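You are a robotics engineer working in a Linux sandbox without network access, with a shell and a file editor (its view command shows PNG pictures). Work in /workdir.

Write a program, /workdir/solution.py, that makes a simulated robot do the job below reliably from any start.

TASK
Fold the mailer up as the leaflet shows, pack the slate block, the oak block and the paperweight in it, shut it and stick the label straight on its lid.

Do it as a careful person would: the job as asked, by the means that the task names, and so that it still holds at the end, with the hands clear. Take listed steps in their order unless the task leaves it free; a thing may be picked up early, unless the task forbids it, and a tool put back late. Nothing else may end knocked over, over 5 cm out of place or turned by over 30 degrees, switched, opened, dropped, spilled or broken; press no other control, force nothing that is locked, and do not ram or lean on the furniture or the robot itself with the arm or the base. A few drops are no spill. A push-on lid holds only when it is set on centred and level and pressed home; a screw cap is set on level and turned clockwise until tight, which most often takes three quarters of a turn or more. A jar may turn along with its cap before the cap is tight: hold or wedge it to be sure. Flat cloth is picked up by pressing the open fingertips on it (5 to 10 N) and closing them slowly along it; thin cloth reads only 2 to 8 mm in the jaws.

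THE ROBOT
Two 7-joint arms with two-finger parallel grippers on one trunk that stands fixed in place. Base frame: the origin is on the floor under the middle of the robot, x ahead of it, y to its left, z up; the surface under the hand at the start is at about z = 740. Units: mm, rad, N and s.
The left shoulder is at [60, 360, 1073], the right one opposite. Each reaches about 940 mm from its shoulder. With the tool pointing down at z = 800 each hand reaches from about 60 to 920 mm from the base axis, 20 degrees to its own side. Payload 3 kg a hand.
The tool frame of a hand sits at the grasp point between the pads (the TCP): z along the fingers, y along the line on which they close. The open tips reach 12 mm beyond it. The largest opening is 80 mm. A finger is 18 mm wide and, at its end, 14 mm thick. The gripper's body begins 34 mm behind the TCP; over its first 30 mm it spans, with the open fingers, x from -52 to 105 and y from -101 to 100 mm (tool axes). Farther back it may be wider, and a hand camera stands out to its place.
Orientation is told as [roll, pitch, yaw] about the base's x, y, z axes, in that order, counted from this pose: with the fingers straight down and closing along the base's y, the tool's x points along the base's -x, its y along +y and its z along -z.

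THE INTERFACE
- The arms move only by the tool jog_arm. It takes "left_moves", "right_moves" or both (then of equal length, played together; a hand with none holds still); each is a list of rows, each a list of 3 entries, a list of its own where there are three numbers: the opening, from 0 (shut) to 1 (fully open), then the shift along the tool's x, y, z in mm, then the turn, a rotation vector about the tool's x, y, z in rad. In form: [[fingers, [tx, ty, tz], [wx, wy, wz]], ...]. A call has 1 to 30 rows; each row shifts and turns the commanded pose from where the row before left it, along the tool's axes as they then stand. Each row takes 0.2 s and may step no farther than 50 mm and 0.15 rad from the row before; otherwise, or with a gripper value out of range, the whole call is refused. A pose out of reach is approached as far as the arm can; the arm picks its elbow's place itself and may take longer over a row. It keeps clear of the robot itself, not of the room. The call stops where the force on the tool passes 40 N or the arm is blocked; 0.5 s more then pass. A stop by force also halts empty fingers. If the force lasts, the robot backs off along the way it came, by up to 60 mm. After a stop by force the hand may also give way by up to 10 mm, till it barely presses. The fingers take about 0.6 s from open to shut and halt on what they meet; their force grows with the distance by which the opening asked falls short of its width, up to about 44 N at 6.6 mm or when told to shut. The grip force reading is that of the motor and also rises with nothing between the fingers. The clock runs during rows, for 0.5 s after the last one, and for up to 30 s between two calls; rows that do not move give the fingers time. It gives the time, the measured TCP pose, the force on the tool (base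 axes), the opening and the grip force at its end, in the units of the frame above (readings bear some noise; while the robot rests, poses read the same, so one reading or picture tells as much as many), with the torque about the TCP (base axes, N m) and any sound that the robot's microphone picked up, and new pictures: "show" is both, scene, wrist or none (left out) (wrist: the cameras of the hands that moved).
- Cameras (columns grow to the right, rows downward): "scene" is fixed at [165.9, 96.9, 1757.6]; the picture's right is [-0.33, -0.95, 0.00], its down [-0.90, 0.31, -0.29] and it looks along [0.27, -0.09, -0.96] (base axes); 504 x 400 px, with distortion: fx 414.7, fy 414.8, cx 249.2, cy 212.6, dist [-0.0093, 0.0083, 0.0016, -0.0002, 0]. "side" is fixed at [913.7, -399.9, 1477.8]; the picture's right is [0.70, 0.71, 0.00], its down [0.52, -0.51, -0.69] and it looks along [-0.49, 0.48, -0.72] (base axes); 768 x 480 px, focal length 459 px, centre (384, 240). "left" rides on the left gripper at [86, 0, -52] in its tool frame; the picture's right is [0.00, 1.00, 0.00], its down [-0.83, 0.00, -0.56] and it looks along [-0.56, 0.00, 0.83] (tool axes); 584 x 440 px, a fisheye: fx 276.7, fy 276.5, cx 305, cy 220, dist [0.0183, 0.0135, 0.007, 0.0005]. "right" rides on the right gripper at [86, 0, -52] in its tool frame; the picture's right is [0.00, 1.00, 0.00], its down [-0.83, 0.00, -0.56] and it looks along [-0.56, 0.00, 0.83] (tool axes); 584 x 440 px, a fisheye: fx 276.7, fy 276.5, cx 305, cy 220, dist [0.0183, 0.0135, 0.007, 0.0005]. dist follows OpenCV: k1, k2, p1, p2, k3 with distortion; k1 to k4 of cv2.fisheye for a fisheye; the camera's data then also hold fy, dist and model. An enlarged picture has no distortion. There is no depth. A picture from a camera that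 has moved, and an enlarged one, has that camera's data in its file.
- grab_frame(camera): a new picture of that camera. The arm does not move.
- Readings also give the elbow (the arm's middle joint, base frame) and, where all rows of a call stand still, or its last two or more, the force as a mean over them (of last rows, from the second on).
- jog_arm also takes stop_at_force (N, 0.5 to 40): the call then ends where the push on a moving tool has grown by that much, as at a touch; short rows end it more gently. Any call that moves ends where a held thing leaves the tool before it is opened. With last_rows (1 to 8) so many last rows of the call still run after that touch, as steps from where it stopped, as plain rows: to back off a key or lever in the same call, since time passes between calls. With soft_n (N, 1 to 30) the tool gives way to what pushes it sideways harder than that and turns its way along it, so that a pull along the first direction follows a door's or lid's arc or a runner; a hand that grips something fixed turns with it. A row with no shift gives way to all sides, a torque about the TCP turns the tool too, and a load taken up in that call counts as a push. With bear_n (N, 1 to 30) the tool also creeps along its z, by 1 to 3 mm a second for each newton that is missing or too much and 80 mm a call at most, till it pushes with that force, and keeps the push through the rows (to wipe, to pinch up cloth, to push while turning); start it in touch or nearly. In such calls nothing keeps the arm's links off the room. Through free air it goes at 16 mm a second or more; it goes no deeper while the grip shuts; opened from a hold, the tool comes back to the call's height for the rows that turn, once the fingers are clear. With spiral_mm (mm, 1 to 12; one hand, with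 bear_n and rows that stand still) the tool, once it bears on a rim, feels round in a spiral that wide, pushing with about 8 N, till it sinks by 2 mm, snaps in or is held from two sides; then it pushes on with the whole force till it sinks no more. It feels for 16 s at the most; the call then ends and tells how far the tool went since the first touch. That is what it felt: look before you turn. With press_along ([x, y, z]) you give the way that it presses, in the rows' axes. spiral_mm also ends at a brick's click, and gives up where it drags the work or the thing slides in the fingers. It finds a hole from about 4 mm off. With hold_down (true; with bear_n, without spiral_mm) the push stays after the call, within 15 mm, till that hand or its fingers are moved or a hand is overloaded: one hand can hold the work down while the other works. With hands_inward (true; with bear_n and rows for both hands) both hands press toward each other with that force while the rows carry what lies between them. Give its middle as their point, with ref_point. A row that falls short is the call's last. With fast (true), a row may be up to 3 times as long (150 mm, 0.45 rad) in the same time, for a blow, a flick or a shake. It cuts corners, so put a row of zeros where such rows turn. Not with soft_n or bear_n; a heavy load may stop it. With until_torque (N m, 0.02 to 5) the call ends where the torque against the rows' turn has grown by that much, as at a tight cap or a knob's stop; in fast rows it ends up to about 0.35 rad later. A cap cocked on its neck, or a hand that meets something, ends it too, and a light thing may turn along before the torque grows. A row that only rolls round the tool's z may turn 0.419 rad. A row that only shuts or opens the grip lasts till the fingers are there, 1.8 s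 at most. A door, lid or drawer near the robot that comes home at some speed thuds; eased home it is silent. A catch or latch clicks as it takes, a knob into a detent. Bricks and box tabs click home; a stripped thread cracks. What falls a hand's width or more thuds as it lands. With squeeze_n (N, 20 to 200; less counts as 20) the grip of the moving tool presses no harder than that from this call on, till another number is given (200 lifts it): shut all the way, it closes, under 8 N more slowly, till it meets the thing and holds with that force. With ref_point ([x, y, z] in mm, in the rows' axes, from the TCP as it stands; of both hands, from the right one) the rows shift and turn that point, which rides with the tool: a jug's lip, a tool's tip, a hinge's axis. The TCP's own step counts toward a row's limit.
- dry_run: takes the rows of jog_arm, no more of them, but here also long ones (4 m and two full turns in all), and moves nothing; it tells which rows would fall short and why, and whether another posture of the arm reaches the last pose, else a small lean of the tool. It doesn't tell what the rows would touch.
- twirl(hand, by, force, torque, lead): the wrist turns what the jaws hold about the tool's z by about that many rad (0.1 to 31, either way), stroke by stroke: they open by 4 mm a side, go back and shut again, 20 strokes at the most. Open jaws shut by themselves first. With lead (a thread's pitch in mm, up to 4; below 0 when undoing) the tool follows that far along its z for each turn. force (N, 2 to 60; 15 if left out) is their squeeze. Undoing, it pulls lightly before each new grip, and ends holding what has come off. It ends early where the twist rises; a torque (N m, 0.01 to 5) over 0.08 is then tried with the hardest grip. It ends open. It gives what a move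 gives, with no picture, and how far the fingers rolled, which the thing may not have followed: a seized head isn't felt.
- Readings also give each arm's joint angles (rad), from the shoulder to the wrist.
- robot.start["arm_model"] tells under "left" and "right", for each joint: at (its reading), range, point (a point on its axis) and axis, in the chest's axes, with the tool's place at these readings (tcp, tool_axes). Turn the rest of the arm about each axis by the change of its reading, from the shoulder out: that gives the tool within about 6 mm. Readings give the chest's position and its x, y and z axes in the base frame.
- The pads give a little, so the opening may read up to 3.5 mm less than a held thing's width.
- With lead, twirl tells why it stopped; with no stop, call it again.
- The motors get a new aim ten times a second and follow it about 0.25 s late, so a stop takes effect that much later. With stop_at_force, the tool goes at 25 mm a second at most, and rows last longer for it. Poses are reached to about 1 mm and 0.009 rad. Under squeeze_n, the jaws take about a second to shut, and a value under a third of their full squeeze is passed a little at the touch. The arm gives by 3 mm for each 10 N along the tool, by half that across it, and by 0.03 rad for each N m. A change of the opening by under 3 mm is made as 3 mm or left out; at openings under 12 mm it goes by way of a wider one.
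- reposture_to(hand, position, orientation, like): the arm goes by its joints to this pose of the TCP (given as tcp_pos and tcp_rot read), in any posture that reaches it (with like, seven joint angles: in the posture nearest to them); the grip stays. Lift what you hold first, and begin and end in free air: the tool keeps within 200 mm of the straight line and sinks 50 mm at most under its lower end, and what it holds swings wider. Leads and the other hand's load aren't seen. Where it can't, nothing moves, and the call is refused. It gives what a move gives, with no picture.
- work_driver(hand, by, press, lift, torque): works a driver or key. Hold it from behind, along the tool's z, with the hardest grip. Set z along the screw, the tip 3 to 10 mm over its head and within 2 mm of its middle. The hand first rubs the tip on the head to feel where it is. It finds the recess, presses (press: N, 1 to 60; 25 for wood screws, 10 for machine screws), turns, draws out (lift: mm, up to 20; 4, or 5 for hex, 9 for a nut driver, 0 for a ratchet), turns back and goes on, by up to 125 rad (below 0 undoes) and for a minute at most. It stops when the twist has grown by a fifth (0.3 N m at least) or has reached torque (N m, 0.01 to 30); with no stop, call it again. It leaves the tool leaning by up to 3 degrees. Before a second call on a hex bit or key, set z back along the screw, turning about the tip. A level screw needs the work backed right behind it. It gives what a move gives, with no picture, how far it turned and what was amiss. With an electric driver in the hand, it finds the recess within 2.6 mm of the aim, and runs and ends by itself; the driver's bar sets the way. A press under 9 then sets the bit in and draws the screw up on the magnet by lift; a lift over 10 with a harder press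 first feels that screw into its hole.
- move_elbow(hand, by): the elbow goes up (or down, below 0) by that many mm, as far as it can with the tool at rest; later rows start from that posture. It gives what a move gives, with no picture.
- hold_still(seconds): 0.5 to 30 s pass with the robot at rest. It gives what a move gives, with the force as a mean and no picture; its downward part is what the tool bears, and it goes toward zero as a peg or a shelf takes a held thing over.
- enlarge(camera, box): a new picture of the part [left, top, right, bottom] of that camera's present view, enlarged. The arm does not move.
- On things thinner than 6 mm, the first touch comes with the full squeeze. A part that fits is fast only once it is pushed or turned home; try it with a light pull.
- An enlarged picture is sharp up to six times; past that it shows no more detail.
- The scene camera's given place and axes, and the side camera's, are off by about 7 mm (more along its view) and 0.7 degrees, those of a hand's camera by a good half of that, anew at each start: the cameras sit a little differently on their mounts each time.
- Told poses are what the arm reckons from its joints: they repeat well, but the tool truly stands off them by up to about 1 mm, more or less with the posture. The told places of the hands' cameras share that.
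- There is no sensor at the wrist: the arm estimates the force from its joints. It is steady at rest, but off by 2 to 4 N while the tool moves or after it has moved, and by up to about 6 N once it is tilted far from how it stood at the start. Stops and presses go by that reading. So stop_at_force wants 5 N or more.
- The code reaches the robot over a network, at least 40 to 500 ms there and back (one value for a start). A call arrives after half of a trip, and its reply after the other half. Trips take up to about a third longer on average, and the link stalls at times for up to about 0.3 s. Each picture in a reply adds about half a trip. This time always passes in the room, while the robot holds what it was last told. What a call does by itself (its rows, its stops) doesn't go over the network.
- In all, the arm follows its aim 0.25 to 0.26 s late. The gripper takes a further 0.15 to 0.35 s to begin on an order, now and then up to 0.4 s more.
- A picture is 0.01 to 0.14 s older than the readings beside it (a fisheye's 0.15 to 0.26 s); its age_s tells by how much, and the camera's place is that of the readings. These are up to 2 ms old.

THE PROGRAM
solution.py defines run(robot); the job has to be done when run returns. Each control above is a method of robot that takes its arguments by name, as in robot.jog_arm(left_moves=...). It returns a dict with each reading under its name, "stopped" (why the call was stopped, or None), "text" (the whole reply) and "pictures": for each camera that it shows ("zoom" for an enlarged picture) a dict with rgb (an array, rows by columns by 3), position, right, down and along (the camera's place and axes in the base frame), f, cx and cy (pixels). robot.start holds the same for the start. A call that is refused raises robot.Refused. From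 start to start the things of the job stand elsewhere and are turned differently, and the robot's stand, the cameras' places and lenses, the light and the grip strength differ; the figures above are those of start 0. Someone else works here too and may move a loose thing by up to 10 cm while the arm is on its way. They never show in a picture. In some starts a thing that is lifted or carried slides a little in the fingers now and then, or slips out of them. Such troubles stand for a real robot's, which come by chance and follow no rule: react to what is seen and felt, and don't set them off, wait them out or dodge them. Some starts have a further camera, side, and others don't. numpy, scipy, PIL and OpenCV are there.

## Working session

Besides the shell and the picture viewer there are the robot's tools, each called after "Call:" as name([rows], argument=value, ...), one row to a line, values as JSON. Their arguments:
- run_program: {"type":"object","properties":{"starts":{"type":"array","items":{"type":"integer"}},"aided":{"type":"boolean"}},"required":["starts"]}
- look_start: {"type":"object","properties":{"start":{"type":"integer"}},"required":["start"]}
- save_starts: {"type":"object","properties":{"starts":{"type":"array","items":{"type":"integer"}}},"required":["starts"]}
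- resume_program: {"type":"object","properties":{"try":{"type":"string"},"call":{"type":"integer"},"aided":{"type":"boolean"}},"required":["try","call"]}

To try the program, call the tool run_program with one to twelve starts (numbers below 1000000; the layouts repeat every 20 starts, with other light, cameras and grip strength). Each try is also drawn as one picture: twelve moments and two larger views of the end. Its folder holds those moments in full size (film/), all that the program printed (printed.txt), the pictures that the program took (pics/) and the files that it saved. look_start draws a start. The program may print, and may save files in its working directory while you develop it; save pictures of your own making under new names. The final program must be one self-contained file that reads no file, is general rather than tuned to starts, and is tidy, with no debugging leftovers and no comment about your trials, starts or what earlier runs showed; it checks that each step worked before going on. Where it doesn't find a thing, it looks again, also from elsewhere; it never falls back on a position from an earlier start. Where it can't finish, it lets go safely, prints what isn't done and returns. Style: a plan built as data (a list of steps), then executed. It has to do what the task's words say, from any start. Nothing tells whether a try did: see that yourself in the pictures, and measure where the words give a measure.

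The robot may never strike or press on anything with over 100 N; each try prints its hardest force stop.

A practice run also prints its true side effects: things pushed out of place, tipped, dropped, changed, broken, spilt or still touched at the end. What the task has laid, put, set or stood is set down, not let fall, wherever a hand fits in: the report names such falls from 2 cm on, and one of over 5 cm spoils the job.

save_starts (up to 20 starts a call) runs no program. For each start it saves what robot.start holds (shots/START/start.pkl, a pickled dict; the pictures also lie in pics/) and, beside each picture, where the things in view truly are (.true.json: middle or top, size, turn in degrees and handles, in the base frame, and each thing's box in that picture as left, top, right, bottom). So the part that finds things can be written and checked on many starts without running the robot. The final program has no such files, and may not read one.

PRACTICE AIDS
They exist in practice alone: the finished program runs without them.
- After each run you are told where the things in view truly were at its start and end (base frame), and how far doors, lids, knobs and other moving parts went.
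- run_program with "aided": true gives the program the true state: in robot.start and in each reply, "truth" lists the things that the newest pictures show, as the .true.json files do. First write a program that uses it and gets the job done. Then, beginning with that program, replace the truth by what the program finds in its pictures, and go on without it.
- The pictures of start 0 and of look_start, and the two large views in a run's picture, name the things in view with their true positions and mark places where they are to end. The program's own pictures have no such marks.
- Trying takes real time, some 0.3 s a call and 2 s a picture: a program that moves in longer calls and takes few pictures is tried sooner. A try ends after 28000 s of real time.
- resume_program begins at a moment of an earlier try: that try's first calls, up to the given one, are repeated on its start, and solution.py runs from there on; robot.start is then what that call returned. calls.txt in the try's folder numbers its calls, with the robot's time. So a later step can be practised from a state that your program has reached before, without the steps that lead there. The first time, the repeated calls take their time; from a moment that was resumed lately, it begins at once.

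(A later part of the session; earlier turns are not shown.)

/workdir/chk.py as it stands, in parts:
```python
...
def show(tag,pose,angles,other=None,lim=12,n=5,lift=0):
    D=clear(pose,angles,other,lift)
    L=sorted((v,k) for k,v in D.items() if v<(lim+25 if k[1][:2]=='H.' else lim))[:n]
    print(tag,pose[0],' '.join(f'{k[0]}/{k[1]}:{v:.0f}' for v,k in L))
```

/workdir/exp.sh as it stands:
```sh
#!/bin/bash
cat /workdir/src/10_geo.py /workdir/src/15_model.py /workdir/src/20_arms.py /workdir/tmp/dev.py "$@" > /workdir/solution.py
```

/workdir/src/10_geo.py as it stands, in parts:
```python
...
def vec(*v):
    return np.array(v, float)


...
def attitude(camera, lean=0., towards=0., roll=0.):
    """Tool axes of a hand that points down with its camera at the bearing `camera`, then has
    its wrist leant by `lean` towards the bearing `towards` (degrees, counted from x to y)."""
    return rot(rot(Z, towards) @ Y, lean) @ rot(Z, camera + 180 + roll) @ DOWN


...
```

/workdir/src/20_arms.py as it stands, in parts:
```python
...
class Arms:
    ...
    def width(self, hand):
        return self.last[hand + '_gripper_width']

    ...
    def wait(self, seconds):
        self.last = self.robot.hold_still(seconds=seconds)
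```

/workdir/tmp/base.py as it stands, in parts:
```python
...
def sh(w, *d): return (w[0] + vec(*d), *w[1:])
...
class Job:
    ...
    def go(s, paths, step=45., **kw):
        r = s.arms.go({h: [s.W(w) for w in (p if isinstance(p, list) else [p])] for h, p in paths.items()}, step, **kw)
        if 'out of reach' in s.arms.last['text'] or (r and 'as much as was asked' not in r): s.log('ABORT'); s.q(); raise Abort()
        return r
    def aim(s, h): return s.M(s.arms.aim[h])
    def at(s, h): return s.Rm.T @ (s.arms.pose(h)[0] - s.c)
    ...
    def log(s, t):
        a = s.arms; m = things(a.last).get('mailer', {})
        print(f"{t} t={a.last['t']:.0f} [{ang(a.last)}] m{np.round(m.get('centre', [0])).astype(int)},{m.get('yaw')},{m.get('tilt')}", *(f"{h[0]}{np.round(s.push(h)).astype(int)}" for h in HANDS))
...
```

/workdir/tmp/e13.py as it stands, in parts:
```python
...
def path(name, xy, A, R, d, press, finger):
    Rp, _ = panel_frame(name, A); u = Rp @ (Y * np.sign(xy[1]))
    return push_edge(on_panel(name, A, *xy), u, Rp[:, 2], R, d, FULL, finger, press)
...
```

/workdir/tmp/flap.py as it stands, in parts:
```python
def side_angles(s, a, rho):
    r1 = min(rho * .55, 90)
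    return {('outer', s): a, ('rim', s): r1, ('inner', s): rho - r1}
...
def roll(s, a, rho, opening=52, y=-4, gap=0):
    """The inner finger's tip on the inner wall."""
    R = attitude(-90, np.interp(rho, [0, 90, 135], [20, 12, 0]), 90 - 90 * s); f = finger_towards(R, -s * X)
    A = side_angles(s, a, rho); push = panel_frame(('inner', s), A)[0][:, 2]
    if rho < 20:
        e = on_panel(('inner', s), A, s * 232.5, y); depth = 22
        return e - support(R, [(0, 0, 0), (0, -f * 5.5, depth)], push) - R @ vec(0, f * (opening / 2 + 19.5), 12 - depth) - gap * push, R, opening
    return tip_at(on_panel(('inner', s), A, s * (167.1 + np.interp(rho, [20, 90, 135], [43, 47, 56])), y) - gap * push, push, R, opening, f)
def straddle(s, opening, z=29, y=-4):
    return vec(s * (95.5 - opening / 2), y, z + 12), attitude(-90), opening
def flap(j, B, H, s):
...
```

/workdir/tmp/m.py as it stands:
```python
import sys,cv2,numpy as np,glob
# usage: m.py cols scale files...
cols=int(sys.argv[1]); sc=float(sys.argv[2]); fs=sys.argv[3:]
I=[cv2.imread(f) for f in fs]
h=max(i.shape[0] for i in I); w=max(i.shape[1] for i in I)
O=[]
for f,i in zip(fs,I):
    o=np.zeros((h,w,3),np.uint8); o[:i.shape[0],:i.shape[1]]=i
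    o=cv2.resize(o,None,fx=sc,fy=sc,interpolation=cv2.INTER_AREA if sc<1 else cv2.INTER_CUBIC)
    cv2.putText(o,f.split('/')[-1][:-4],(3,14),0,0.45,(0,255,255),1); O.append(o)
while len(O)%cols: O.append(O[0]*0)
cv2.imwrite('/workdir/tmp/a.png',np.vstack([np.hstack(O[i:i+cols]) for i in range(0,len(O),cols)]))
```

```bash
cd /workdir && cat chk.py && cat tmp/d5.py && cat tmp/dev.py && cat runs/044_start8/printed.txt && tail -30 runs/044_start8/calls.txt | cut -c1-220 && ls runs/044_start8 runs/044_start8/film
```

```text
"""offline clearance checker: hand (convex parts) against the mailer's panels and the other hand"""
import numpy as np, cv2
from scipy.spatial import ConvexHull
exec(open('/workdir/src/10_geo.py').read())
np.set_printoptions(precision=1, suppress=True, linewidth=200)
def box(x0,x1,y0,y1,z0,z1): return [(x,y,z) for x in (x0,x1) for y in (y0,y1) for z in (z0,z1)]
def cyl(r,z0,z1): return [(r*np.cos(a),r*np.sin(a),z) for a in np.arange(12)*np.pi/6 for z in (z0,z1)]
def parts(w):
    P={}
    for f in (1,-1):
        P['f%+d'%f]=[(x,f*y,12) for x in (-8.7,8.7) for y in (w/2,w/2+14)]+[(x,f*y,-36) for x in (-10.5,10.5) for y in (w/2,w/2+26)]
    P['body']=box(-19,19,-101,101,-34,-50)+box(-21,21,-101,101,-60,-95)+cyl(32,-92,-108)
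    P['bb']=box(-52,-20,-17,17,-44,-82)
    P['cam']=[(x,y,z) for x,z in ((76,-56),(97,-42),(110,-62),(90,-77)) for y in (-13,13)]
    P['strut']=[(x,y,z) for x,z in ((85,-66),(95,-76),(30,-100),(35,-110)) for y in (-8,8)]
    P['wrist']=cyl(46,-108,-215)
    return {k:np.array(v,float) for k,v in P.items()}
_c={}
def hulls(w):
    w=round(w)
    if w not in _c:
        H={}
        for k,v in parts(w).items():
            h=ConvexHull(v); e=np.unique(h.equations.round(5),axis=0); pts=[]
            for s in h.simplices:
                for i in range(3):
                    a,b=v[s[i]],v[s[(i+1)%3]]; pts.append(a+(b-a)*np.linspace(0,1,2+int(np.linalg.norm(b-a)/6))[:,None])
            H[k]=(e,np.unique(np.vstack(pts).round(1),axis=0))
        _c[w]=H
    return _c[w]
def samples(o):
    o=np.array(o,float); pts=[]
    for a,b in zip(o,np.roll(o,-1,0)): pts.append(a+(b-a)*np.linspace(0,1,2+int(np.linalg.norm(b-a)/2))[:,None])
    g=np.array([(x,y) for x in np.arange(o[:,0].min(),o[:,0].max(),4) for y in np.arange(o[:,1].min(),o[:,1].max(),4) if cv2.pointPolygonTest(o.astype(np.float32),(float(x),float(y)),False)>0])
    p=np.vstack(pts+[g]); return np.vstack([np.c_[p,np.full(len(p),z)] for z in (0,3)])
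S={n:samples(v[3]) for n,v in PANELS.items()}
def nm(n): return n if isinstance(n,str) else n[0]+'+-'[n[1]<0]
def clear(pose,angles,other=None,lift=0):
    p,R,w=pose; D={}
    for n,s in S.items():
        Rp,t=panel_frame(n,angles); q=(s@Rp.T+t+lift*Z-p)@R
        for k,(e,_) in hulls(w).items(): D[k,nm(n)]=(q@e[:,:3].T+e[:,3]).max(1).min()
    for k,v in parts(w).items(): D[k,'table']=(v@R.T+p)[:,2].min()
    if other is not None:
        p2,R2,w2=other
        for k2,(_,pts) in hulls(w2).items():
            q=(pts@R2.T+p2-p)@R
            for k,(e,_) in hulls(w).items(): D[k,'H.'+k2]=(q@e[:,:3].T+e[:,3]).max(1).min()
    return D
def show(tag,pose,angles,other=None,lim=12,n=5,lift=0):
    D=clear(pose,angles,other,lift)
    L=sorted((v,k) for k,v in D.items() if v<(lim+25 if k[1][:2]=='H.' else lim))[:n]
    print(tag,pose[0],' '.join(f'{k[0]}/{k[1]}:{v:.0f}' for v,k in L))
import sys; sys.path.insert(0,'/workdir')
from chk import *
exec(open('tmp/flap.py').read())
def pinch(s, wall=80, lean=0, x=45, depth=20, opening=30):
    A = {'front': wall}
    R = rot(X, 90 - wall) @ attitude(90 - 90 * s, lean, 90 - 90 * s)
    return on_panel('front', A, s * x, -118.3 + depth, 1.5), R, opening
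hold=pinch(-1,88,25,52,17,3)
A={'front':88,'back':80,('back ear',1):90,('front ear',1):90}
for a,k in ((10,0),(15,1),(30,1),(50,1),(80,1)): show(f'scoop {a}',scoop(1,a,k),{**A,**side_angles(1,a,14*k)},hold,n=7,lim=15)
for a,r in ((38,0),(50,6),(70,12),(90,15),(90,25),(90,45),(90,70),(90,90),(90,110),(90,130)): show(f'roll {a} {r}',roll(1,a,r),{**A,**side_angles(1,a,r)},hold,n=7,lim=15)
for o,r in ((52,135),(40,145),(28,160),(10,180)): show(f'str {o} {r}',straddle(1,o),{**A,**side_angles(1,90,r)},hold,n=7,lim=15)

np.set_printoptions(precision=1, suppress=True, linewidth=200)
import pickle
QLOG = []
def _note(s):
    QLOG.append((s.last['t'], {h: (s.aim[h], s.last[h + '_joint angles']) for h in HANDS})); pickle.dump(QLOG, open('qlog.pkl', 'wb'))
    notes = [l for l in s.last['text'].split('\n') if not l.startswith(('t:', 'left_', 'right_', 'chest', 'stopped in', 'left joints', 'right joints', 'truth', 'picture', 'stops so far')) and l.strip()]
    if notes: print('NOTE', s.last['t'], ' / '.join(notes)[:300])
    if s.last['stopped'] and 'as much as was asked' not in s.last['stopped']: print('STOP', s.last['t'], s.last['stopped'][:200])
Arms.note = _note
def things(r):
    t = r.get('truth') or []
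    if isinstance(t, dict): t = t['things']
    return {x['name']: x for x in t}
SHORT = {'left':'l','right':'r','front':'F','back':'B','wall':'','ear':'e','outer':'O','inner':'I','top':'T','lid':'L','wing':'w','tuck':'K','flap':'','mailer':''}
def ang(r):
    o = {''.join(SHORT.get(w, w) for w in n.split()): x['now'] for n, x in things(r).items() if 'now' in x and n.startswith('mailer')}
    return ' '.join(f'{k}={v:.0f}' for k, v in sorted(o.items()) if abs(v) > 1.5)
def log(a, tag):
    m = things(a.last).get('mailer', {})
    print(f"{tag} t={a.last['t']} [{ang(a.last)}] m{m.get('centre')},{m.get('yaw')},{m.get('tilt')}", *(f"{h[0]}:F{a.force(h)} e{a.miss(h)}" for h in HANDS))
released t=224 [B=65 F=81 rO=36] m[462  70 741],-90.0,0 l[3 3 2] r[-3 -2  1]
tuck held t=230 [B=65 K=13 L=4 rBe=85 rFe=91 rO=36] m[467  70 744],-90.0,3 l[0 3 0] r[-2 -3  1]
upright t=233 [B=90 L=2 rBe=85 rFe=91 rO=35] m[457  70 741],-90.0,0 l[ 0  2 -1] r[-2 -3  2]
roll 50 t=240 [B=90 L=2 rBe=90 rFe=91 rI=13 rO=90 rT=33] m[457  71 742],-90.0,0 l[ 4  3 -2] r[-4 -3  1]
roll 90 70 t=241 [B=90 L=5 rBe=90 rFe=91 rI=12 rO=90 rT=41] m[458  74 743],-89.0,2 l[11  2 -2] r[-21   0 -22]
STOP 242.0 stopped in row 2 (right hand): the force on the tool passed its limit at 42 N (the readings are from after the stop); the commanded pose is now the measured one
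ABORT t=242 [B=85 L=10 rBe=90 rFe=91 rI=10 rO=90 rT=42] m[457  75 742],-89.0,1 l[3 1 0] r[-3 -2 -5]
   q l[0.8, 0.0, -0.3, 2.4, -0.0, 0.7, -1.0] r[0.2, 0.4, 0.5, 2.4, 0.1, 0.2, 0.6]
79 177.7 s jog_arm
80 180.8 s jog_arm
81 182.9 s jog_arm
82 184.2 s jog_arm
83 185.9 s jog_arm
84 187.3 s jog_arm
85 188.4 s jog_arm
86 189.5 s jog_arm
87 190.6 s jog_arm
88 191.9 s jog_arm
89 193.3 s jog_arm
90 202.0 s hold_still
91 203.4 s jog_arm
92 205.1 s jog_arm
93 206.3 s jog_arm
94 209.2 s jog_arm
95 211.7 s jog_arm
96 213.8 s jog_arm
97 217.9 s jog_arm
98 221.2 s jog_arm
99 222.5 s jog_arm
100 223.9 s jog_arm
101 227.2 s jog_arm
102 228.5 s jog_arm
103 230.2 s jog_arm
104 233.1 s jog_arm
105 234.8 s jog_arm
106 239.7 s jog_arm
107 241.0 s jog_arm
108 242.0 s jog_arm
runs/044_start8:
calls.txt
film
film.png
printed.txt
qlog.pkl
solution.py

runs/044_start8/film:
00_203s.png
01_203s.png
02_218s.png
03_218s.png
04_218s.png
05_218s.png
06_230s.png
07_230s.png
08_230s.png
09_230s.png
10_242s.png
11_242s.png
```

View /workdir/start0/pics/000_side.png

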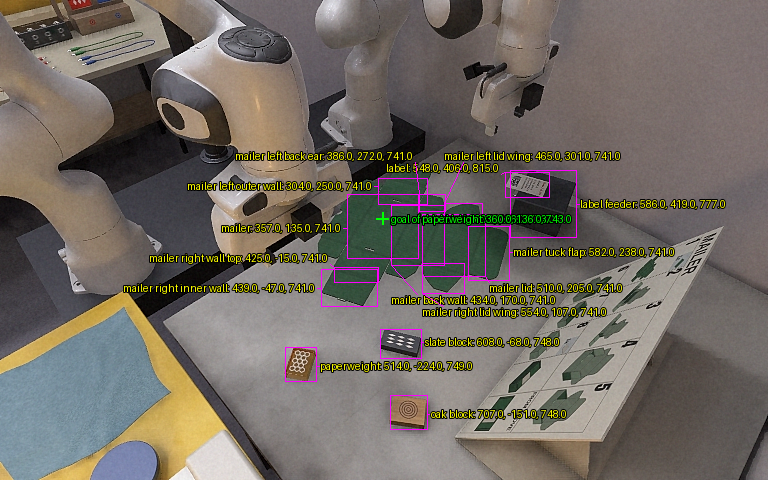

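```bash
cd /workdir && cat > tmp/d6.py <<'EOF'
import sys; sys.path.insert(0,'/workdir')
from chk import *
exec(open('tmp/flap.py').read())
A={'front':81,'back':90,('back ear',1):90,('front ear',1):90}
for y in (-4,-20):
  for a,r in ((90,15),(90,45),(90,55),(90,70),(90,90),(90,110),(90,130)): show(f'roll {a} {r}',roll(1,a,r,y=y),{**A,**side_angles(1,a,r)},None,n=7,lim=15)
  for o,r in ((52,135),(40,145),(28,160),(10,180)): show(f'str {o} {r}',straddle(1,o,y=y),{**A,**side_angles(1,90,r)},None,n=7,lim=15)
EOF
python3 tmp/d6.py; python3 tmp/m.py 2 1 runs/044_start8/film/09_230s.png runs/044_start8/film/11_242s.png
```

```text
roll 90 15 [124.1  -4.  116.7] f+1/inner+:0 bb/wing+:14
roll 90 45 [ 97.5  -4.  112. ] f+1/inner+:1 bb/wing+:2 bb/lid:10
roll 90 55 [ 90.2  -4.  106.3] f+1/inner+:0 bb/wing+:2 bb/lid:3 bb/tuck:11
roll 90 70 [81.7 -4.  95.4] f+1/inner+:0 bb/lid:2 bb/wing+:2 bb/tuck:4 f-1/rim+:10 f-1/outer+:11 f-1/inner+:13
roll 90 90 [75.9 -4.  80.7] f+1/inner+:0 bb/lid:2 bb/wing+:2 bb/tuck:3 f-1/outer+:4 f-1/rim+:6 f-1/front ear+:6
roll 90 110 [72.  -4.  66.9] f+1/inner+:1 f-1/outer+:2 bb/lid:2 bb/wing+:2 f-1/back ear+:4 f-1/rim+:4 f-1/front ear+:5
roll 90 130 [74.1 -4.  51.2] f+1/inner+:1 bb/lid:2 bb/wing+:2 f-1/outer+:5 f-1/rim+:7 wrist/tuck:8 wrist/lid:8
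str 52 135 [69.5 -4.  41. ] f+1/inner+:0 f-1/outer+:1 f-1/rim+:2 bb/lid:2 bb/wing+:2 body/rim+:3 body/inner+:4
str 40 145 [75.5 -4.  41. ] f-1/outer+:1 f+1/inner+:1 f-1/rim+:2 bb/lid:2 bb/wing+:2 body/rim+:4 f-1/front ear+:4
str 28 160 [81.5 -4.  41. ] f-1/outer+:1 bb/lid:2 bb/wing+:2 f-1/rim+:2 f+1/inner+:3 f-1/front ear+:4 f-1/back ear+:4
str 10 180 [90.5 -4.  41. ] f+1/inner+:-1 f-1/outer+:1 f+1/rim+:1 bb/lid:2 bb/wing+:2 f-1/rim+:2 f+1/back ear+:3
roll 90 15 [124.1 -20.  116.7] f+1/inner+:0
roll 90 45 [ 97.5 -20.  112. ] f+1/inner+:1
roll 90 55 [ 90.2 -20.  106.3] f+1/inner+:0
roll 90 70 [ 81.7 -20.   95.4] f+1/inner+:0 f-1/rim+:10 f-1/outer+:11 f-1/front ear+:13 f-1/inner+:13
roll 90 90 [ 75.9 -20.   80.7] f+1/inner+:0 f-1/outer+:4 f-1/rim+:6 f-1/front ear+:6 f-1/inner+:12
roll 90 110 [ 72.  -20.   66.9] f+1/inner+:1 f-1/outer+:2 f-1/rim+:4 f-1/front ear+:5 f-1/inner+:11
roll 90 130 [ 74.1 -20.   51.2] f+1/inner+:1 f-1/outer+:5 f-1/rim+:7 f-1/front ear+:8 f-1/inner+:13 body/rim+:13 body/inner+:13
str 52 135 [ 69.5 -20.   41. ] f+1/inner+:0 f-1/outer+:1 f-1/rim+:2 body/rim+:3 body/inner+:4 f-1/front ear+:4 body/outer+:6
str 40 145 [ 75.5 -20.   41. ] f-1/outer+:1 f+1/inner+:1 f-1/rim+:2 body/rim+:4 f-1/front ear+:4 body/inner+:4 body/outer+:6
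str 28 160 [ 81.5 -20.   41. ] f-1/outer+:1 f-1/rim+:2 f+1/inner+:3 f-1/front ear+:4 body/rim+:5 body/inner+:6 body/outer+:6
str 10 180 [ 90.5 -20.   41. ] f+1/inner+:-1 f-1/outer+:1 f+1/rim+:1 f-1/rim+:2 f+1/front ear+:3 f-1/front ear+:4 body/rim+:5
```

View /workdir/tmp/a.png

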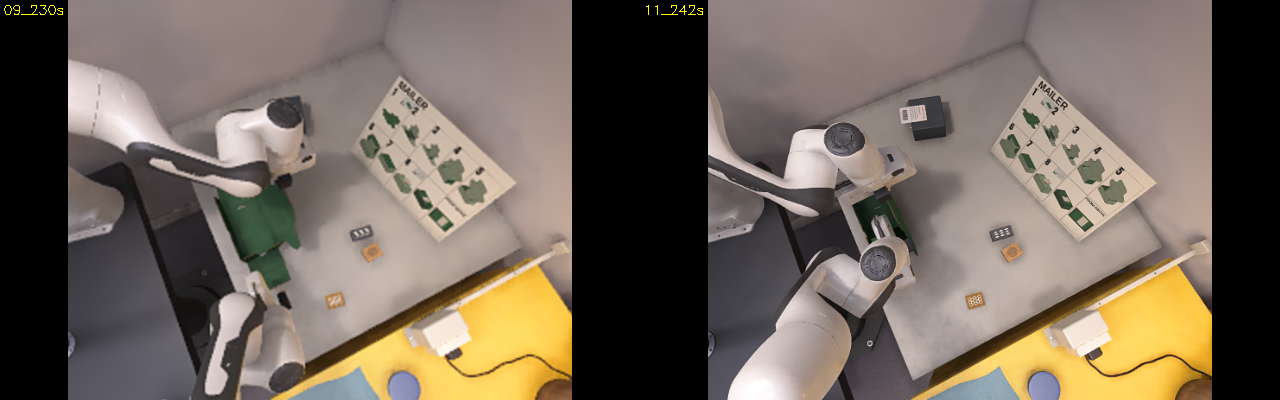

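```bash
cd /workdir && cat > tmp/e29.py <<'EOF'
def main(j):
    j.arms.aim['left'] = (*j.arms.aim['left'][:2], 0); j.safe = 300; H, B, s = 'left', 'right', 1
    y = -22
    j.log('start')
    j.go({B: [sh(roll(s, 38, 0, y=y), s * 20, 0, 50), sh(roll(s, 38, 0, y=y), s * 20, 0, 0)]}, 25)
    j.go({B: [roll(s, a, r, y=y) for a, r in ((38, 0), (50, 6), (70, 12), (90, 15), (90, 30), (90, 50))]}, 10); j.log('roll 50')
    for a, r in ((90, 70), (90, 90), (90, 110), (90, 128)):
        j.go({B: roll(s, a, r, y=y)}, 8); j.log(f'roll {a} {r}')
    for o in (52, 42, 32, 22, 14):
        j.go({B: straddle(s, o, y=y)}, 5); j.log(f'straddle {o}')
    j.go({B: (straddle(s, 10, y=y)[0], None, 0)}, 5); j.arms.wait(1); j.log(f'shut {j.arms.width(B)}')
    print(j.arms.last['text'][-600:])
    j.go({B: (None, None, 40)}); j.go({B: sh(j.aim(B), 0, 0, 70)}, 15); j.log('free')
EOF
./exp.sh tmp/base.py tmp/ears.py tmp/flap.py tmp/e29.py
```

```text
(no output)
```

Call:
resume_program(try="044_start8", call=104, aided=true)

```text
start 8: the program ran to its end; ended at 258 s after 15 calls; force stops 0; side effects: gift mailer flap is still touched; picture: runs/045_start8/film.png
truly, at the start (base frame, mm): mailer middle [555.0, 78.0, 741.0], turned -90.0 degrees; slate block middle [777.0, -94.0, 748.0], turned -9.0 degrees; mailer inside top [559.0, 78.0, 743.0], turned -90.0 degrees; oak block middle [777.0, -162.0, 748.0], turned 4.0 degrees; paperweight middle [607.0, -241.0, 749.0], turned -11.0 degrees; label middle [692.0, 383.0, 815.0], turned -107.0 degrees; mailer left front ear middle [473.0, 191.0, 741.0], turned to -0.0 degrees (shut 90.0, open 0.0); mailer left outer wall middle [556.0, 205.0, 741.0], turned to -0.0 degrees (shut 90.0, open 0.0); mailer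 left wall top middle [556.0, 242.0, 741.0], turned to -0.0 degrees (shut 90.0, open 0.0); mailer left inner wall middle [557.0, 278.0, 741.0], turned to -0.0 degrees (shut 90.0, open 0.0); mailer front wall middle [471.0, 78.0, 741.0], turned to 0.0 degrees (shut 90.0, open 0.0); mailer left back ear middle [640.0, 190.0, 741.0], turned to 0.0 degrees (shut 90.0, open 0.0); mailer back wall middle [640.0, 77.0, 741.0], turned to -0.0 degrees (shut 90.0, open 0.0); mailer right inner wall middle [554.0, -122.0, 741.0], turned to -0.0 degrees (shut 90.0, open 0.0); mailer right wall top middle [554.0, -86.0, 741.0], turned to -0.0 degrees (shut 90.0, open 0.0); mailer right outer wall middle [554.0, -49.0, 741.0], turned to -0.0 degrees (shut 90.0, open 0.0)
truly, at the end (base frame, mm): mailer middle [459.0, 70.0, 742.0], turned -90.0 degrees; slate block middle [777.0, -94.0, 748.0], turned -9.0 degrees; mailer inside top [463.0, 70.0, 743.0], turned -90.0 degrees; oak block middle [777.0, -162.0, 748.0], turned 4.0 degrees; paperweight middle [607.0, -241.0, 749.0], turned -11.0 degrees; label middle [692.0, 383.0, 815.0], turned -107.0 degrees; mailer tuck flap middle [504.0, 70.0, 938.0], turned to 0.4 degrees (shut 90.0, open 0.0); mailer right inner wall middle [459.0, -34.0, 811.0], turned to 61.5 degrees (shut 90.0, open 0.0); mailer right wall top middle [459.0, -66.0, 797.0], turned to 48.2 degrees (shut 90.0, open 0.0); mailer right lid wing middle [508.0, -37.0, 858.0], turned to -0.0 degrees (shut 90.0, open 0.0); mailer right front ear middle [425.0, -22.0, 777.0], turned to 86.2 degrees (shut 90.0, open 0.0); mailer right outer wall middle [459.0, -45.0, 768.0], turned to 50.7 degrees (shut 90.0, open 0.0); mailer right back ear middle [487.0, -21.0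, 774.0], turned to 86.8 degrees (shut 90.0, open 0.0); mailer lid middle [507.0, 70.0, 859.0], turned to 1.8 degrees (shut 90.0, open 0.0); mailer left lid wing middle [507.0, 176.0, 858.0], turned to 0.0 degrees (shut 90.0, open 0.0); mailer front wall middle [402.0, 70.0, 774.0], turned to 80.9 degrees (shut 90.0, open 0.0)
truly, parts that move: mailer left front ear turns from 90 (shut) to 0 (open) degrees: -0 at the start, -0.9 to -0 on the way, -0.9 at the end; mailer left outer wall turns from 90 (shut) to 0 (open) degrees: -0 at the start, -0 to -0 on the way, 0 at the end; mailer left wall top turns from 90 (shut) to 0 (open) degrees: -0 at the start, -0 to -0 on the way, -0 at the end; mailer left inner wall turns from 90 (shut) to 0 (open) degrees: -0 at the start, -0 to -0 on the way, -0 at the end; mailer front wall turns from 90 (shut) to 0 (open) degrees: 0 at the start, 0 to 87.1 on the way, 80.9 at the end; mailer left back ear turns from 90 (shut) to 0 (open) degrees: 0 at the start, -1.1 to 0 on the way, -1.1 at the end; mailer back wall turns from 90 (shut) to 0 (open) degrees: -0 at the start, -0 to 90.4 on the way, 90.4 at the end; mailer right inner wall turns from 90 (shut) to 0 (open) degrees: -0 at the start, -0 to 110.7 on the way, 61.5 at the end
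start t=233 [B=90 L=2 rBe=85 rFe=91 rO=35] m[457  70 741],-90.0,0 l[ 0  2 -1] r[-2 -3  2]
roll 50 t=240 [F=80 L=2 rBe=90 rFe=91 rI=13 rO=90 rT=33] m[458  71 741],-90.0,0 l[1 3 1] r[-3 -3  1]
roll 90 70 t=241 [F=80 L=2 rBe=90 rFe=91 rI=11 rO=90 rT=54] m[458  71 741],-90.0,0 l[0 2 0] r[-2 -2 -1]
roll 90 90 t=242 [F=80 L=2 rBe=90 rFe=92 rI=12 rO=90 rT=74] m[458  71 741],-90.0,0 l[0 3 0] r[-1 -1 -1]
roll 90 110 t=244 [B=90 F=81 L=2 rBe=90 rFe=92 rI=29 rO=90 rT=79] m[458  70 741],-90.0,0 l[0 3 0] r[-1 -4 -3]
roll 90 128 t=245 [B=90 F=81 L=2 rBe=90 rFe=92 rI=46 rO=90 rT=81] m[458  70 741],-90.0,0 l[0 3 0] r[-1 -2 -3]
straddle 52 t=246 [B=90 F=81 L=2 rBe=89 rFe=91 rI=52 rO=89 rT=83] m[458  70 741],-90.0,0 l[-1  3  0] r[ 0  0 -3]
straddle 42 t=247 [B=90 F=82 L=2 rBe=89 rFe=89 rI=58 rO=88 rT=85] m[458  70 741],-90.0,0 l[-1  3 -1] r[ 1 -2 -1]
straddle 32 t=249 [B=90 F=82 L=2 rBe=89 rFe=90 rI=67 rO=89 rT=84] m[458  70 741],-90.0,0 l[ 0  4 -1] r[-1 -2 -1]
straddle 22 t=250 [F=82 L=2 rBe=89 rFe=90 rI=81 rO=89 rT=85] m[459  70 741],-90.0,0 l[ 0  2 -1] r[ 0 -2 -1]
straddle 14 t=251 [F=81 L=2 rBe=89 rFe=89 rI=92 rO=89 rT=78] m[459  69 742],-90.0,0 l[-1  2  0] r[ 3 -3 -2]
shut 8.8 t=254 [F=81 L=2 rBe=90 rFe=90 rI=111 rO=90 rT=69] m[459  69 741],-90.0,0 l[-2  1 -2] r[ 3 -2 -2]
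 0.05]
left_gripper_width: 2.6
left_grasp_force: 33.7
left_joint angles: [0.78, 0.038, -0.269, 2.382, -0.028, 0.681, -1.037]
left_elbow: [140.9, 311.1, 1385.9]
right_tcp_pos: [435.2, -20.5, 781.6]
right_tcp_rot: [0.004, 0.0, 0.003]
right_wrist_force: [2.1, 3.1, 2.3]
right_mean force: [2.1, 2.92, 2.5]
right_ft_torque: [0.0, 0.28, 0.12]
right_gripper_width: 8.8
right_grasp_force: 34.6
right_joint angles: [0.55, 0.454, 0.157, 2.349, -0.197, 0.347, 0.873]
right_elbow: [234.1, -238.0, 1321.0]
chest position: [-0.1, -0.1, 1073.1]
chest axes: [[1.0, 0.0, 0.0001], [0.0, 1.0, 0.0], [-0.0001, 0.0, 1.0]]
free t=258 [F=81 L=2 rBe=87 rFe=86 rI=62 rO=51 rT=48] m[459  70 742],-90.0,0 l[ 0  1 -2] r[0 0 0]
```

```bash
cd /workdir && tail -16 runs/045_start8/calls.txt && cat > tmp/e30.py <<'EOF'
def main(j):
    j.arms.aim['left'] = (*j.arms.aim['left'][:2], 0); j.safe = 300; H, B, s = 'left', 'right', 1
    y = -22
    j.log('start')
    j.go({B: (straddle(s, 10, y=y)[0], None, 0)}, 5, squeeze_n=20); j.log(f'shut {j.arms.width(B)}')
    for dz in (2, 4, 6, 8, 10):
        j.go({B: (straddle(s, 10, y=y)[0] - dz * Z, None, 0)}, 2); j.log(f'down {dz} {j.arms.width(B)} {j.at(B)}')
    j.go({B: (None, None, 40)}); j.go({B: sh(j.aim(B), 0, 0, 70)}, 15); j.log('free')
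EOF
./exp.sh tmp/base.py tmp/ears.py tmp/flap.py tmp/e30.py
```

```text
104 233.1 s jog_arm
105 234.8 s jog_arm
106 239.7 s jog_arm
107 241.2 s jog_arm
108 242.3 s jog_arm
109 243.5 s jog_arm
110 244.6 s jog_arm
111 245.9 s jog_arm
112 247.3 s jog_arm
113 248.7 s jog_arm
114 250.1 s jog_arm
115 251.4 s jog_arm
116 252.8 s jog_arm
117 254.5 s hold_still
118 255.8 s jog_arm
119 257.5 s jog_arm
```

Call:
resume_program(try="045_start8", call=114, aided=true)

```text
start 8: the program ran to its end; ended at 259 s after 8 calls; force stops 0; side effects: gift mailer flap is still touched; picture: runs/046_start8/film.png
truly, at the start (base frame, mm): mailer middle [555.0, 78.0, 741.0], turned -90.0 degrees; slate block middle [777.0, -94.0, 748.0], turned -9.0 degrees; mailer inside top [559.0, 78.0, 743.0], turned -90.0 degrees; oak block middle [777.0, -162.0, 748.0], turned 4.0 degrees; paperweight middle [607.0, -241.0, 749.0], turned -11.0 degrees; label middle [692.0, 383.0, 815.0], turned -107.0 degrees; mailer left front ear middle [473.0, 191.0, 741.0], turned to -0.0 degrees (shut 90.0, open 0.0); mailer left outer wall middle [556.0, 205.0, 741.0], turned to -0.0 degrees (shut 90.0, open 0.0); mailer left wall top middle [556.0, 242.0, 741.0], turned to -0.0 degrees (shut 90.0, open 0.0); mailer left inner wall middle [557.0, 278.0, 741.0], turned to -0.0 degrees (shut 90.0, open 0.0); mailer front wall middle [471.0, 78.0, 741.0], turned to 0.0 degrees (shut 90.0, open 0.0); mailer left back ear middle [640.0, 190.0, 741.0], turned to 0.0 degrees (shut 90.0, open 0.0); mailer back wall middle [640.0, 77.0, 741.0], turned to -0.0 degrees (shut 90.0, open 0.0); mailer right inner wall middle [554.0, -122.0, 741.0], turned to -0.0 degrees (shut 90.0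, open 0.0); mailer right wall top middle [554.0, -86.0, 741.0], turned to -0.0 degrees (shut 90.0, open 0.0); mailer right outer wall middle [554.0, -49.0, 741.0], turned to -0.0 degrees (shut 90.0, open 0.0)
truly, at the end (base frame, mm): mailer middle [460.0, 70.0, 742.0], turned -90.0 degrees; slate block middle [777.0, -94.0, 748.0], turned -9.0 degrees; mailer inside top [464.0, 70.0, 743.0], turned -90.0 degrees; oak block middle [777.0, -162.0, 748.0], turned 4.0 degrees; paperweight middle [607.0, -241.0, 749.0], turned -11.0 degrees; label middle [692.0, 383.0, 815.0], turned -107.0 degrees; mailer right wall top middle [460.0, -20.0, 810.0], turned to 72.7 degrees (shut 90.0, open 0.0); mailer tuck flap middle [504.0, 70.0, 938.0], turned to -0.0 degrees (shut 90.0, open 0.0); mailer right front ear middle [426.0, -20.0, 777.0], turned to 89.8 degrees (shut 90.0, open 0.0); mailer right inner wall middle [460.0, -16.0, 778.0], turned to 106.4 degrees (shut 90.0, open 0.0); mailer right outer wall middle [460.0, -23.0, 775.0], turned to 89.8 degrees (shut 90.0, open 0.0); mailer right lid wing middle [508.0, -36.0, 858.0], turned to -0.0 degrees (shut 90.0, open 0.0); mailer right back ear middle [488.0, -20.0, 773.0], turned to 89.5 degrees (shut 90.0, open 0.0); mailer lid middle [508.0, 70.0, 858.0], turned to 1.9 degrees (shut 90.0, open 0.0); mailer left lid wing middle [508.0, 177.0, 858.0], turned to 0.0 degrees (shut 90.0, open 0.0); mailer front wall middle [403.0, 70.0, 774.0], turned to 81.1 degrees (shut 90.0, open 0.0)
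truly, parts that move: mailer left front ear turns from 90 (shut) to 0 (open) degrees: -0 at the start, -0 to -0 on the way, -0 at the end; mailer left outer wall turns from 90 (shut) to 0 (open) degrees: -0 at the start, -0 to -0 on the way, -0 at the end; mailer left wall top turns from 90 (shut) to 0 (open) degrees: -0 at the start, -0 to -0 on the way, -0 at the end; mailer left inner wall turns from 90 (shut) to 0 (open) degrees: -0 at the start, -0 to -0 on the way, -0 at the end; mailer front wall turns from 90 (shut) to 0 (open) degrees: 0 at the start, 0 to 81.8 on the way, 81.1 at the end; mailer left back ear turns from 90 (shut) to 0 (open) degrees: 0 at the start, 0 to 0 on the way, 0 at the end; mailer back wall turns from 90 (shut) to 0 (open) degrees: -0 at the start, -0 to 90.4 on the way, 90.4 at the end; mailer right inner wall turns from 90 (shut) to 0 (open) degrees: -0 at the start, -0 to 110.1 on the way, 106.4 at the end
start t=250 [F=82 L=2 rBe=89 rFe=90 rI=81 rO=89 rT=85] m[459  70 741],-90.0,0 l[ 0  2 -1] r[ 0 -2 -1]
shut 13.4 t=251 [F=81 L=2 rBe=90 rFe=89 rI=101 rO=90 rT=72] m[460  69 742],-89.0,0 l[-1  2  0] r[ 1  0 -4]
down 2 9.2 [ 90.5 -21.8  41.5] t=252 [F=81 L=2 rBe=90 rFe=90 rI=110 rO=90 rT=70] m[460  70 741],-90.0,0 l[-1  2  0] r[-2  0 -8]
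down 4 9.2 [ 90.4 -21.7  41.5] t=253 [F=81 L=2 rBe=90 rFe=90 rI=110 rO=90 rT=70] m[460  70 741],-90.0,0 l[-2  2  1] r[ -3   2 -13]
down 6 9.2 [ 90.4 -21.7  41.5] t=254 [F=81 L=2 rBe=90 rFe=90 rI=110 rO=90 rT=70] m[460  70 741],-90.0,0 l[-2  2  1] r[ -4   3 -18]
down 8 9.2 [ 90.3 -21.6  40.5] t=255 [F=81 L=2 rBe=90 rFe=90 rI=108 rO=90 rT=72] m[461  70 741],-90.0,0 l[-1  2  1] r[ -5   4 -20]
down 10 9.2 [ 90.  -21.   38.6] t=256 [F=81 L=2 rBe=90 rFe=90 rI=107 rO=90 rT=73] m[461  70 741],-90.0,0 l[-1  2  0] r[ -5   4 -22]
free t=259 [F=81 L=2 rBe=90 rFe=90 rI=106 rO=90 rT=73] m[460  70 742],-90.0,0 l[ 0  2 -1] r[ 0 -2  0]
```

```bash
cd /workdir && cat > tmp/e31.py <<'EOF'
def main(j):
    j.arms.aim['left'] = (*j.arms.aim['left'][:2], 0); j.safe = 300; H, B, s = 'left', 'right', 1
    y = -22
    j.log('start')
    j.go({B: (straddle(s, 10, y=y)[0], None, 11)}, 5, squeeze_n=20); j.log(f'shut {j.arms.width(B)}')
    for dz in (2, 4, 6, 8, 10, 12):
        j.go({B: (straddle(s, 10, y=y)[0] - dz * Z, None, 11)}, 2); j.log(f'down {dz} {j.arms.width(B)} {j.at(B)}')
        print([k for k in j.arms.last if not k.startswith(('left', 'right'))])
    j.go({B: (None, None, 40)}); j.go({B: sh(j.aim(B), 0, 0, 70)}, 15); j.log('free')
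EOF
./exp.sh tmp/base.py tmp/ears.py tmp/flap.py tmp/e31.py
```

```text
(no output)
```

Call:
resume_program(try="045_start8", call=114, aided=true)

```text
start 8: the program ran to its end; ended at 260 s after 9 calls; force stops 0; side effects: gift mailer flap is still touched; picture: runs/047_start8/film.png
truly, at the start (base frame, mm): mailer middle [555.0, 78.0, 741.0], turned -90.0 degrees; slate block middle [777.0, -94.0, 748.0], turned -9.0 degrees; mailer inside top [559.0, 78.0, 743.0], turned -90.0 degrees; oak block middle [777.0, -162.0, 748.0], turned 4.0 degrees; paperweight middle [607.0, -241.0, 749.0], turned -11.0 degrees; label middle [692.0, 383.0, 815.0], turned -107.0 degrees; mailer left front ear middle [473.0, 191.0, 741.0], turned to -0.0 degrees (shut 90.0, open 0.0); mailer left outer wall middle [556.0, 205.0, 741.0], turned to -0.0 degrees (shut 90.0, open 0.0); mailer left wall top middle [556.0, 242.0, 741.0], turned to -0.0 degrees (shut 90.0, open 0.0); mailer left inner wall middle [557.0, 278.0, 741.0], turned to -0.0 degrees (shut 90.0, open 0.0); mailer front wall middle [471.0, 78.0, 741.0], turned to 0.0 degrees (shut 90.0, open 0.0); mailer left back ear middle [640.0, 190.0, 741.0], turned to 0.0 degrees (shut 90.0, open 0.0); mailer back wall middle [640.0, 77.0, 741.0], turned to -0.0 degrees (shut 90.0, open 0.0); mailer right inner wall middle [554.0, -122.0, 741.0], turned to -0.0 degrees (shut 90.0, open 0.0); mailer right wall top middle [554.0, -86.0, 741.0], turned to -0.0 degrees (shut 90.0, open 0.0); mailer right outer wall middle [554.0, -49.0, 741.0], turned to -0.0 degrees (shut 90.0, open 0.0)
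truly, at the end (base frame, mm): mailer middle [459.0, 70.0, 742.0], turned -90.0 degrees; slate block middle [777.0, -94.0, 748.0], turned -9.0 degrees; mailer inside top [463.0, 70.0, 743.0], turned -90.0 degrees; oak block middle [777.0, -162.0, 748.0], turned 4.0 degrees; paperweight middle [607.0, -241.0, 749.0], turned -11.0 degrees; label middle [692.0, 383.0, 815.0], turned -107.0 degrees; mailer right inner wall middle [459.0, -34.0, 812.0], turned to 60.7 degrees (shut 90.0, open 0.0); mailer tuck flap middle [504.0, 70.0, 938.0], turned to 0.2 degrees (shut 90.0, open 0.0); mailer right front ear middle [425.0, -22.0, 777.0], turned to 86.5 degrees (shut 90.0, open 0.0); mailer right wall top middle [460.0, -65.0, 797.0], turned to 48.2 degrees (shut 90.0, open 0.0); mailer right lid wing middle [508.0, -37.0, 858.0], turned to -0.0 degrees (shut 90.0, open 0.0); mailer right outer wall middle [459.0, -45.0, 768.0], turned to 50.8 degrees (shut 90.0, open 0.0); mailer lid middle [507.0, 70.0, 859.0], turned to 1.9 degrees (shut 90.0, open 0.0); mailer left lid wing middle [507.0, 177.0, 858.0], turned to 0.0 degrees (shut 90.0, open 0.0); mailer front wall middle [402.0, 70.0, 774.0], turned to 80.8 degrees (shut 90.0, open 0.0); mailer back wall middle [510.0, 70.0, 775.0], turned to 90.8 degrees (shut 90.0, open 0.0)
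truly, parts that move: mailer left front ear turns from 90 (shut) to 0 (open) degrees: -0 at the start, -0 to -0 on the way, -0 at the end; mailer left outer wall turns from 90 (shut) to 0 (open) degrees: -0 at the start, -0 to -0 on the way, -0 at the end; mailer left wall top turns from 90 (shut) to 0 (open) degrees: -0 at the start, -0 to -0 on the way, -0 at the end; mailer left inner wall turns from 90 (shut) to 0 (open) degrees: -0 at the start, -0 to -0 on the way, -0 at the end; mailer front wall turns from 90 (shut) to 0 (open) degrees: 0 at the start, 0 to 81.8 on the way, 80.8 at the end; mailer left back ear turns from 90 (shut) to 0 (open) degrees: 0 at the start, 0 to 0 on the way, 0 at the end; mailer back wall turns from 90 (shut) to 0 (open) degrees: -0 at the start, -0 to 91.1 on the way, 90.8 at the end; mailer right inner wall turns from 90 (shut) to 0 (open) degrees: -0 at the start, -0 to 103.3 on the way, 60.7 at the end
start t=250 [B=91 F=82 L=2 rFe=90 rI=81 rO=89 rT=85] m[459  70 741],-90.0,0 l[ 0  2 -1] r[ 0 -2 -1]
shut 15.0 t=251 [B=91 F=81 L=2 rFe=90 rI=97 rO=90 rT=75] m[460  68 742],-89.0,0 l[-2  2  1] r[ 2 -1 -4]
down 2 13.4 [ 89.4 -21.3  41.4] t=252 [B=91 F=81 L=2 rFe=90 rI=102 rO=90 rT=72] m[460  69 741],-89.0,0 l[-2  2  0] r[ 1 -1 -8]
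['stopped', 'text', 't', 'chest position', 'chest axes', 'truth', 'pictures']
down 4 13.4 [ 89.4 -21.4  41.4] t=253 [B=91 F=81 L=2 rFe=90 rI=102 rO=90 rT=72] m[460  69 741],-89.0,0 l[-2  2  0] r[  0   0 -12]
['stopped', 'text', 't', 'chest position', 'chest axes', 'truth', 'pictures']
down 6 13.2 [ 89.6 -21.2  39.8] t=254 [B=91 F=81 L=2 rFe=90 rI=103 rO=90 rT=72] m[460  69 741],-89.0,0 l[-2  2  0] r[  0   0 -12]
['stopped', 'text', 't', 'chest position', 'chest axes', 'truth', 'pictures']
down 8 13.4 [ 89.6 -21.2  38.1] t=255 [B=91 F=81 L=2 rFe=90 rI=103 rO=90 rT=71] m[460  69 741],-89.0,0 l[-2  2  0] r[  1   0 -13]
['stopped', 'text', 't', 'chest position', 'chest axes', 'truth', 'pictures']
down 10 13.2 [ 89.5 -20.9  37.1] t=256 [B=91 F=81 L=2 rFe=90 rI=103 rO=90 rT=71] m[460  69 741],-89.0,0 l[-2  2  0] r[ -1  -1 -17]
['stopped', 'text', 't', 'chest position', 'chest axes', 'truth', 'pictures']
down 12 13.2 [ 89.5 -20.9  37.1] t=256 [B=91 F=81 L=2 rFe=90 rI=103 rO=90 rT=71] m[460  69 741],-89.0,0 l[-2  2  0] r[ -2   0 -20]
['stopped', 'text', 't', 'chest position', 'chest axes', 'truth', 'pictures']
free t=260 [B=91 F=81 L=2 rFe=86 rI=61 rO=51 rT=48] m[459  70 742],-90.0,0 l[-1  3  0] r[ 0 -2  1]
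```

```bash
cd /workdir && cat > tmp/e31.py <<'EOF'
def main(j):
    j.arms.aim['left'] = (*j.arms.aim['left'][:2], 0); j.safe = 300; H, B, s = 'left', 'right', 1
    y = -22
    j.log('start')
    P = lambda z, o: (vec(90, y, z), attitude(-90), o)
    j.go({B: P(39, 22)}, 3); j.log(f'low {j.at(B)}')
    j.go({B: [P(39, 0)] * 4}, 5, squeeze_n=20); j.log(f'shut {j.arms.width(B)}')
    for z in (36, 33, 30, 28):
        j.go({B: P(z, 0)}, 2); j.log(f'down {z} {j.arms.width(B)} {j.at(B)}')
    j.go({B: P(32, 0)}, 2); j.go({B: P(32, 30)}, 2); j.log(f'open {j.arms.width(B)} {j.at(B)}')
    for z in (30, 28, 26):
        j.go({B: P(z, 30)}, 2); j.log(f'down {z} {j.arms.width(B)} {j.at(B)}')
    j.go({B: sh(j.aim(B), 0, 0, 70)}, 15); j.log('free')
EOF
./exp.sh tmp/base.py tmp/ears.py tmp/flap.py tmp/e31.py
```

```text
(no output)
```

Call:
resume_program(try="045_start8", call=114, aided=true)

```text
start 8: the program ran to its end; ended at 265 s after 12 calls; force stops 0; side effects: gift mailer flap is still touched; picture: runs/048_start8/film.png
truly, at the start (base frame, mm): mailer middle [555.0, 78.0, 741.0], turned -90.0 degrees; slate block middle [777.0, -94.0, 748.0], turned -9.0 degrees; mailer inside top [559.0, 78.0, 743.0], turned -90.0 degrees; oak block middle [777.0, -162.0, 748.0], turned 4.0 degrees; paperweight middle [607.0, -241.0, 749.0], turned -11.0 degrees; label middle [692.0, 383.0, 815.0], turned -107.0 degrees; mailer left front ear middle [473.0, 191.0, 741.0], turned to -0.0 degrees (shut 90.0, open 0.0); mailer left outer wall middle [556.0, 205.0, 741.0], turned to -0.0 degrees (shut 90.0, open 0.0); mailer left wall top middle [556.0, 242.0, 741.0], turned to -0.0 degrees (shut 90.0, open 0.0); mailer left inner wall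 middle [557.0, 278.0, 741.0], turned to -0.0 degrees (shut 90.0, open 0.0); mailer front wall middle [471.0, 78.0, 741.0], turned to 0.0 degrees (shut 90.0, open 0.0); mailer left back ear middle [640.0, 190.0, 741.0], turned to 0.0 degrees (shut 90.0, open 0.0); mailer back wall middle [640.0, 77.0, 741.0], turned to -0.0 degrees (shut 90.0, open 0.0); mailer right inner wall middle [554.0, -122.0, 741.0], turned to -0.0 degrees (shut 90.0, open 0.0); mailer right wall top middle [554.0, -86.0, 741.0], turned to -0.0 degrees (shut 90.0, open 0.0); mailer right outer wall middle [554.0, -49.0, 741.0], turned to -0.0 degrees (shut 90.0, open 0.0)
truly, at the end (base frame, mm): mailer middle [460.0, 70.0, 741.0], turned -90.0 degrees; slate block middle [777.0, -94.0, 748.0], turned -9.0 degrees; mailer inside top [464.0, 70.0, 743.0], turned -90.0 degrees; oak block middle [777.0, -162.0, 748.0], turned 4.0 degrees; paperweight middle [607.0, -241.0, 749.0], turned -11.0 degrees; label middle [692.0, 383.0, 815.0], turned -107.0 degrees; mailer right wall top middle [460.0, -20.0, 809.0], turned to 85.3 degrees (shut 90.0, open 0.0); mailer tuck flap middle [504.0, 70.0, 938.0], turned to 0.1 degrees (shut 90.0, open 0.0); mailer right front ear middle [430.0, -20.0, 774.0], turned to 89.4 degrees (shut 90.0, open 0.0); mailer right inner wall middle [460.0, -16.0, 776.0], turned to 94.0 degrees (shut 90.0, open 0.0); mailer right outer wall middle [460.0, -23.0, 775.0], turned to 89.6 degrees (shut 90.0, open 0.0); mailer right lid wing middle [508.0, -36.0, 858.0], turned to -0.0 degrees (shut 90.0, open 0.0); mailer lid middle [508.0, 70.0, 858.0], turned to 1.8 degrees (shut 90.0, open 0.0); mailer left lid wing middle [507.0, 177.0, 858.0], turned to 0.0 degrees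 (shut 90.0, open 0.0); mailer front wall middle [407.0, 70.0, 775.0], turned to 88.3 degrees (shut 90.0, open 0.0); mailer back wall middle [511.0, 70.0, 775.0], turned to 91.0 degrees (shut 90.0, open 0.0)
truly, parts that move: mailer left front ear turns from 90 (shut) to 0 (open) degrees: -0 at the start, -0 to -0 on the way, -0 at the end; mailer left outer wall turns from 90 (shut) to 0 (open) degrees: -0 at the start, -0 to -0 on the way, -0 at the end; mailer left wall top turns from 90 (shut) to 0 (open) degrees: -0 at the start, -0 to -0 on the way, -0 at the end; mailer left inner wall turns from 90 (shut) to 0 (open) degrees: -0 at the start, -0 to -0 on the way, -0 at the end; mailer front wall turns from 90 (shut) to 0 (open) degrees: 0 at the start, 0 to 88.3 on the way, 88.3 at the end; mailer left back ear turns from 90 (shut) to 0 (open) degrees: 0 at the start, 0 to 0 on the way, 0 at the end; mailer back wall turns from 90 (shut) to 0 (open) degrees: -0 at the start, -0 to 91.1 on the way, 91 at the end; mailer right inner wall turns from 90 (shut) to 0 (open) degrees: -0 at the start, -0 to 110.1 on the way, 94 at the end
start t=250 [B=91 F=82 L=2 rFe=90 rI=81 rO=89 rT=85] m[459  70 741],-90.0,0 l[ 0  2 -1] r[ 0 -2 -1]
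low [ 88.6 -21.7  39.4] t=251 [B=91 F=82 L=2 rFe=89 rI=83 rO=89 rT=84] m[460  69 742],-89.0,0 l[-1  2 -1] r[ 4 -1 -3]
shut 9.2 t=253 [B=91 F=81 L=2 rFe=90 rI=110 rO=90 rT=70] m[460  70 741],-90.0,0 l[ 0  1 -2] r[ 1 -2 -4]
down 36 9.0 [ 90.2 -21.7  39.8] t=254 [B=91 F=81 L=2 rFe=90 rI=110 rO=90 rT=70] m[460  70 741],-90.0,0 l[ 0  1 -2] r[ -1   0 -11]
down 33 9.2 [ 90.1 -21.6  39.7] t=255 [B=91 F=81 L=2 rFe=90 rI=110 rO=90 rT=70] m[460  70 741],-90.0,0 l[ 0  1 -1] r[ -3   2 -18]
down 30 9.2 [ 90.2 -21.2  38.5] t=256 [B=91 F=81 L=2 rFe=90 rI=106 rO=90 rT=74] m[460  70 741],-90.0,0 l[ 1  1 -1] r[ -5   4 -23]
down 28 9.2 [ 89.7 -21.1  36.9] t=257 [B=91 F=81 L=2 rFe=90 rI=105 rO=90 rT=76] m[460  70 741],-90.0,0 l[1 1 0] r[ -6   3 -24]
open 30.4 [ 90.  -21.2  36.8] t=260 [B=91 F=82 L=2 rFe=90 rI=104 rO=90 rT=76] m[460  70 741],-90.0,0 l[ 1  1 -1] r[ 0 -2  0]
NOTE 261.0 heard: click
down 30 30.4 [ 89.1 -20.7  35.9] t=261 [B=91 F=82 L=2 rFe=91 rI=100 rO=90 rT=80] m[460  70 741],-90.0,0 l[1 1 0] r[ -3  -1 -14]
down 28 30.4 [ 88.9 -20.7  35.6] t=262 [B=91 F=82 L=2 rFe=91 rI=98 rO=90 rT=82] m[460  70 741],-90.0,0 l[ 1  1 -2] r[ -4   1 -18]
down 26 30.4 [ 88.5 -20.6  35.6] t=263 [B=91 F=82 L=2 rFe=91 rI=95 rO=90 rT=85] m[460  70 741],-90.0,0 l[1 1 0] r[ -5   4 -23]
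free t=264 [B=91 F=88 L=2 rFe=89 rI=94 rO=90 rT=85] m[460  70 741],-90.0,0 l[ 2  1 -2] r[-1 -3  0]
```

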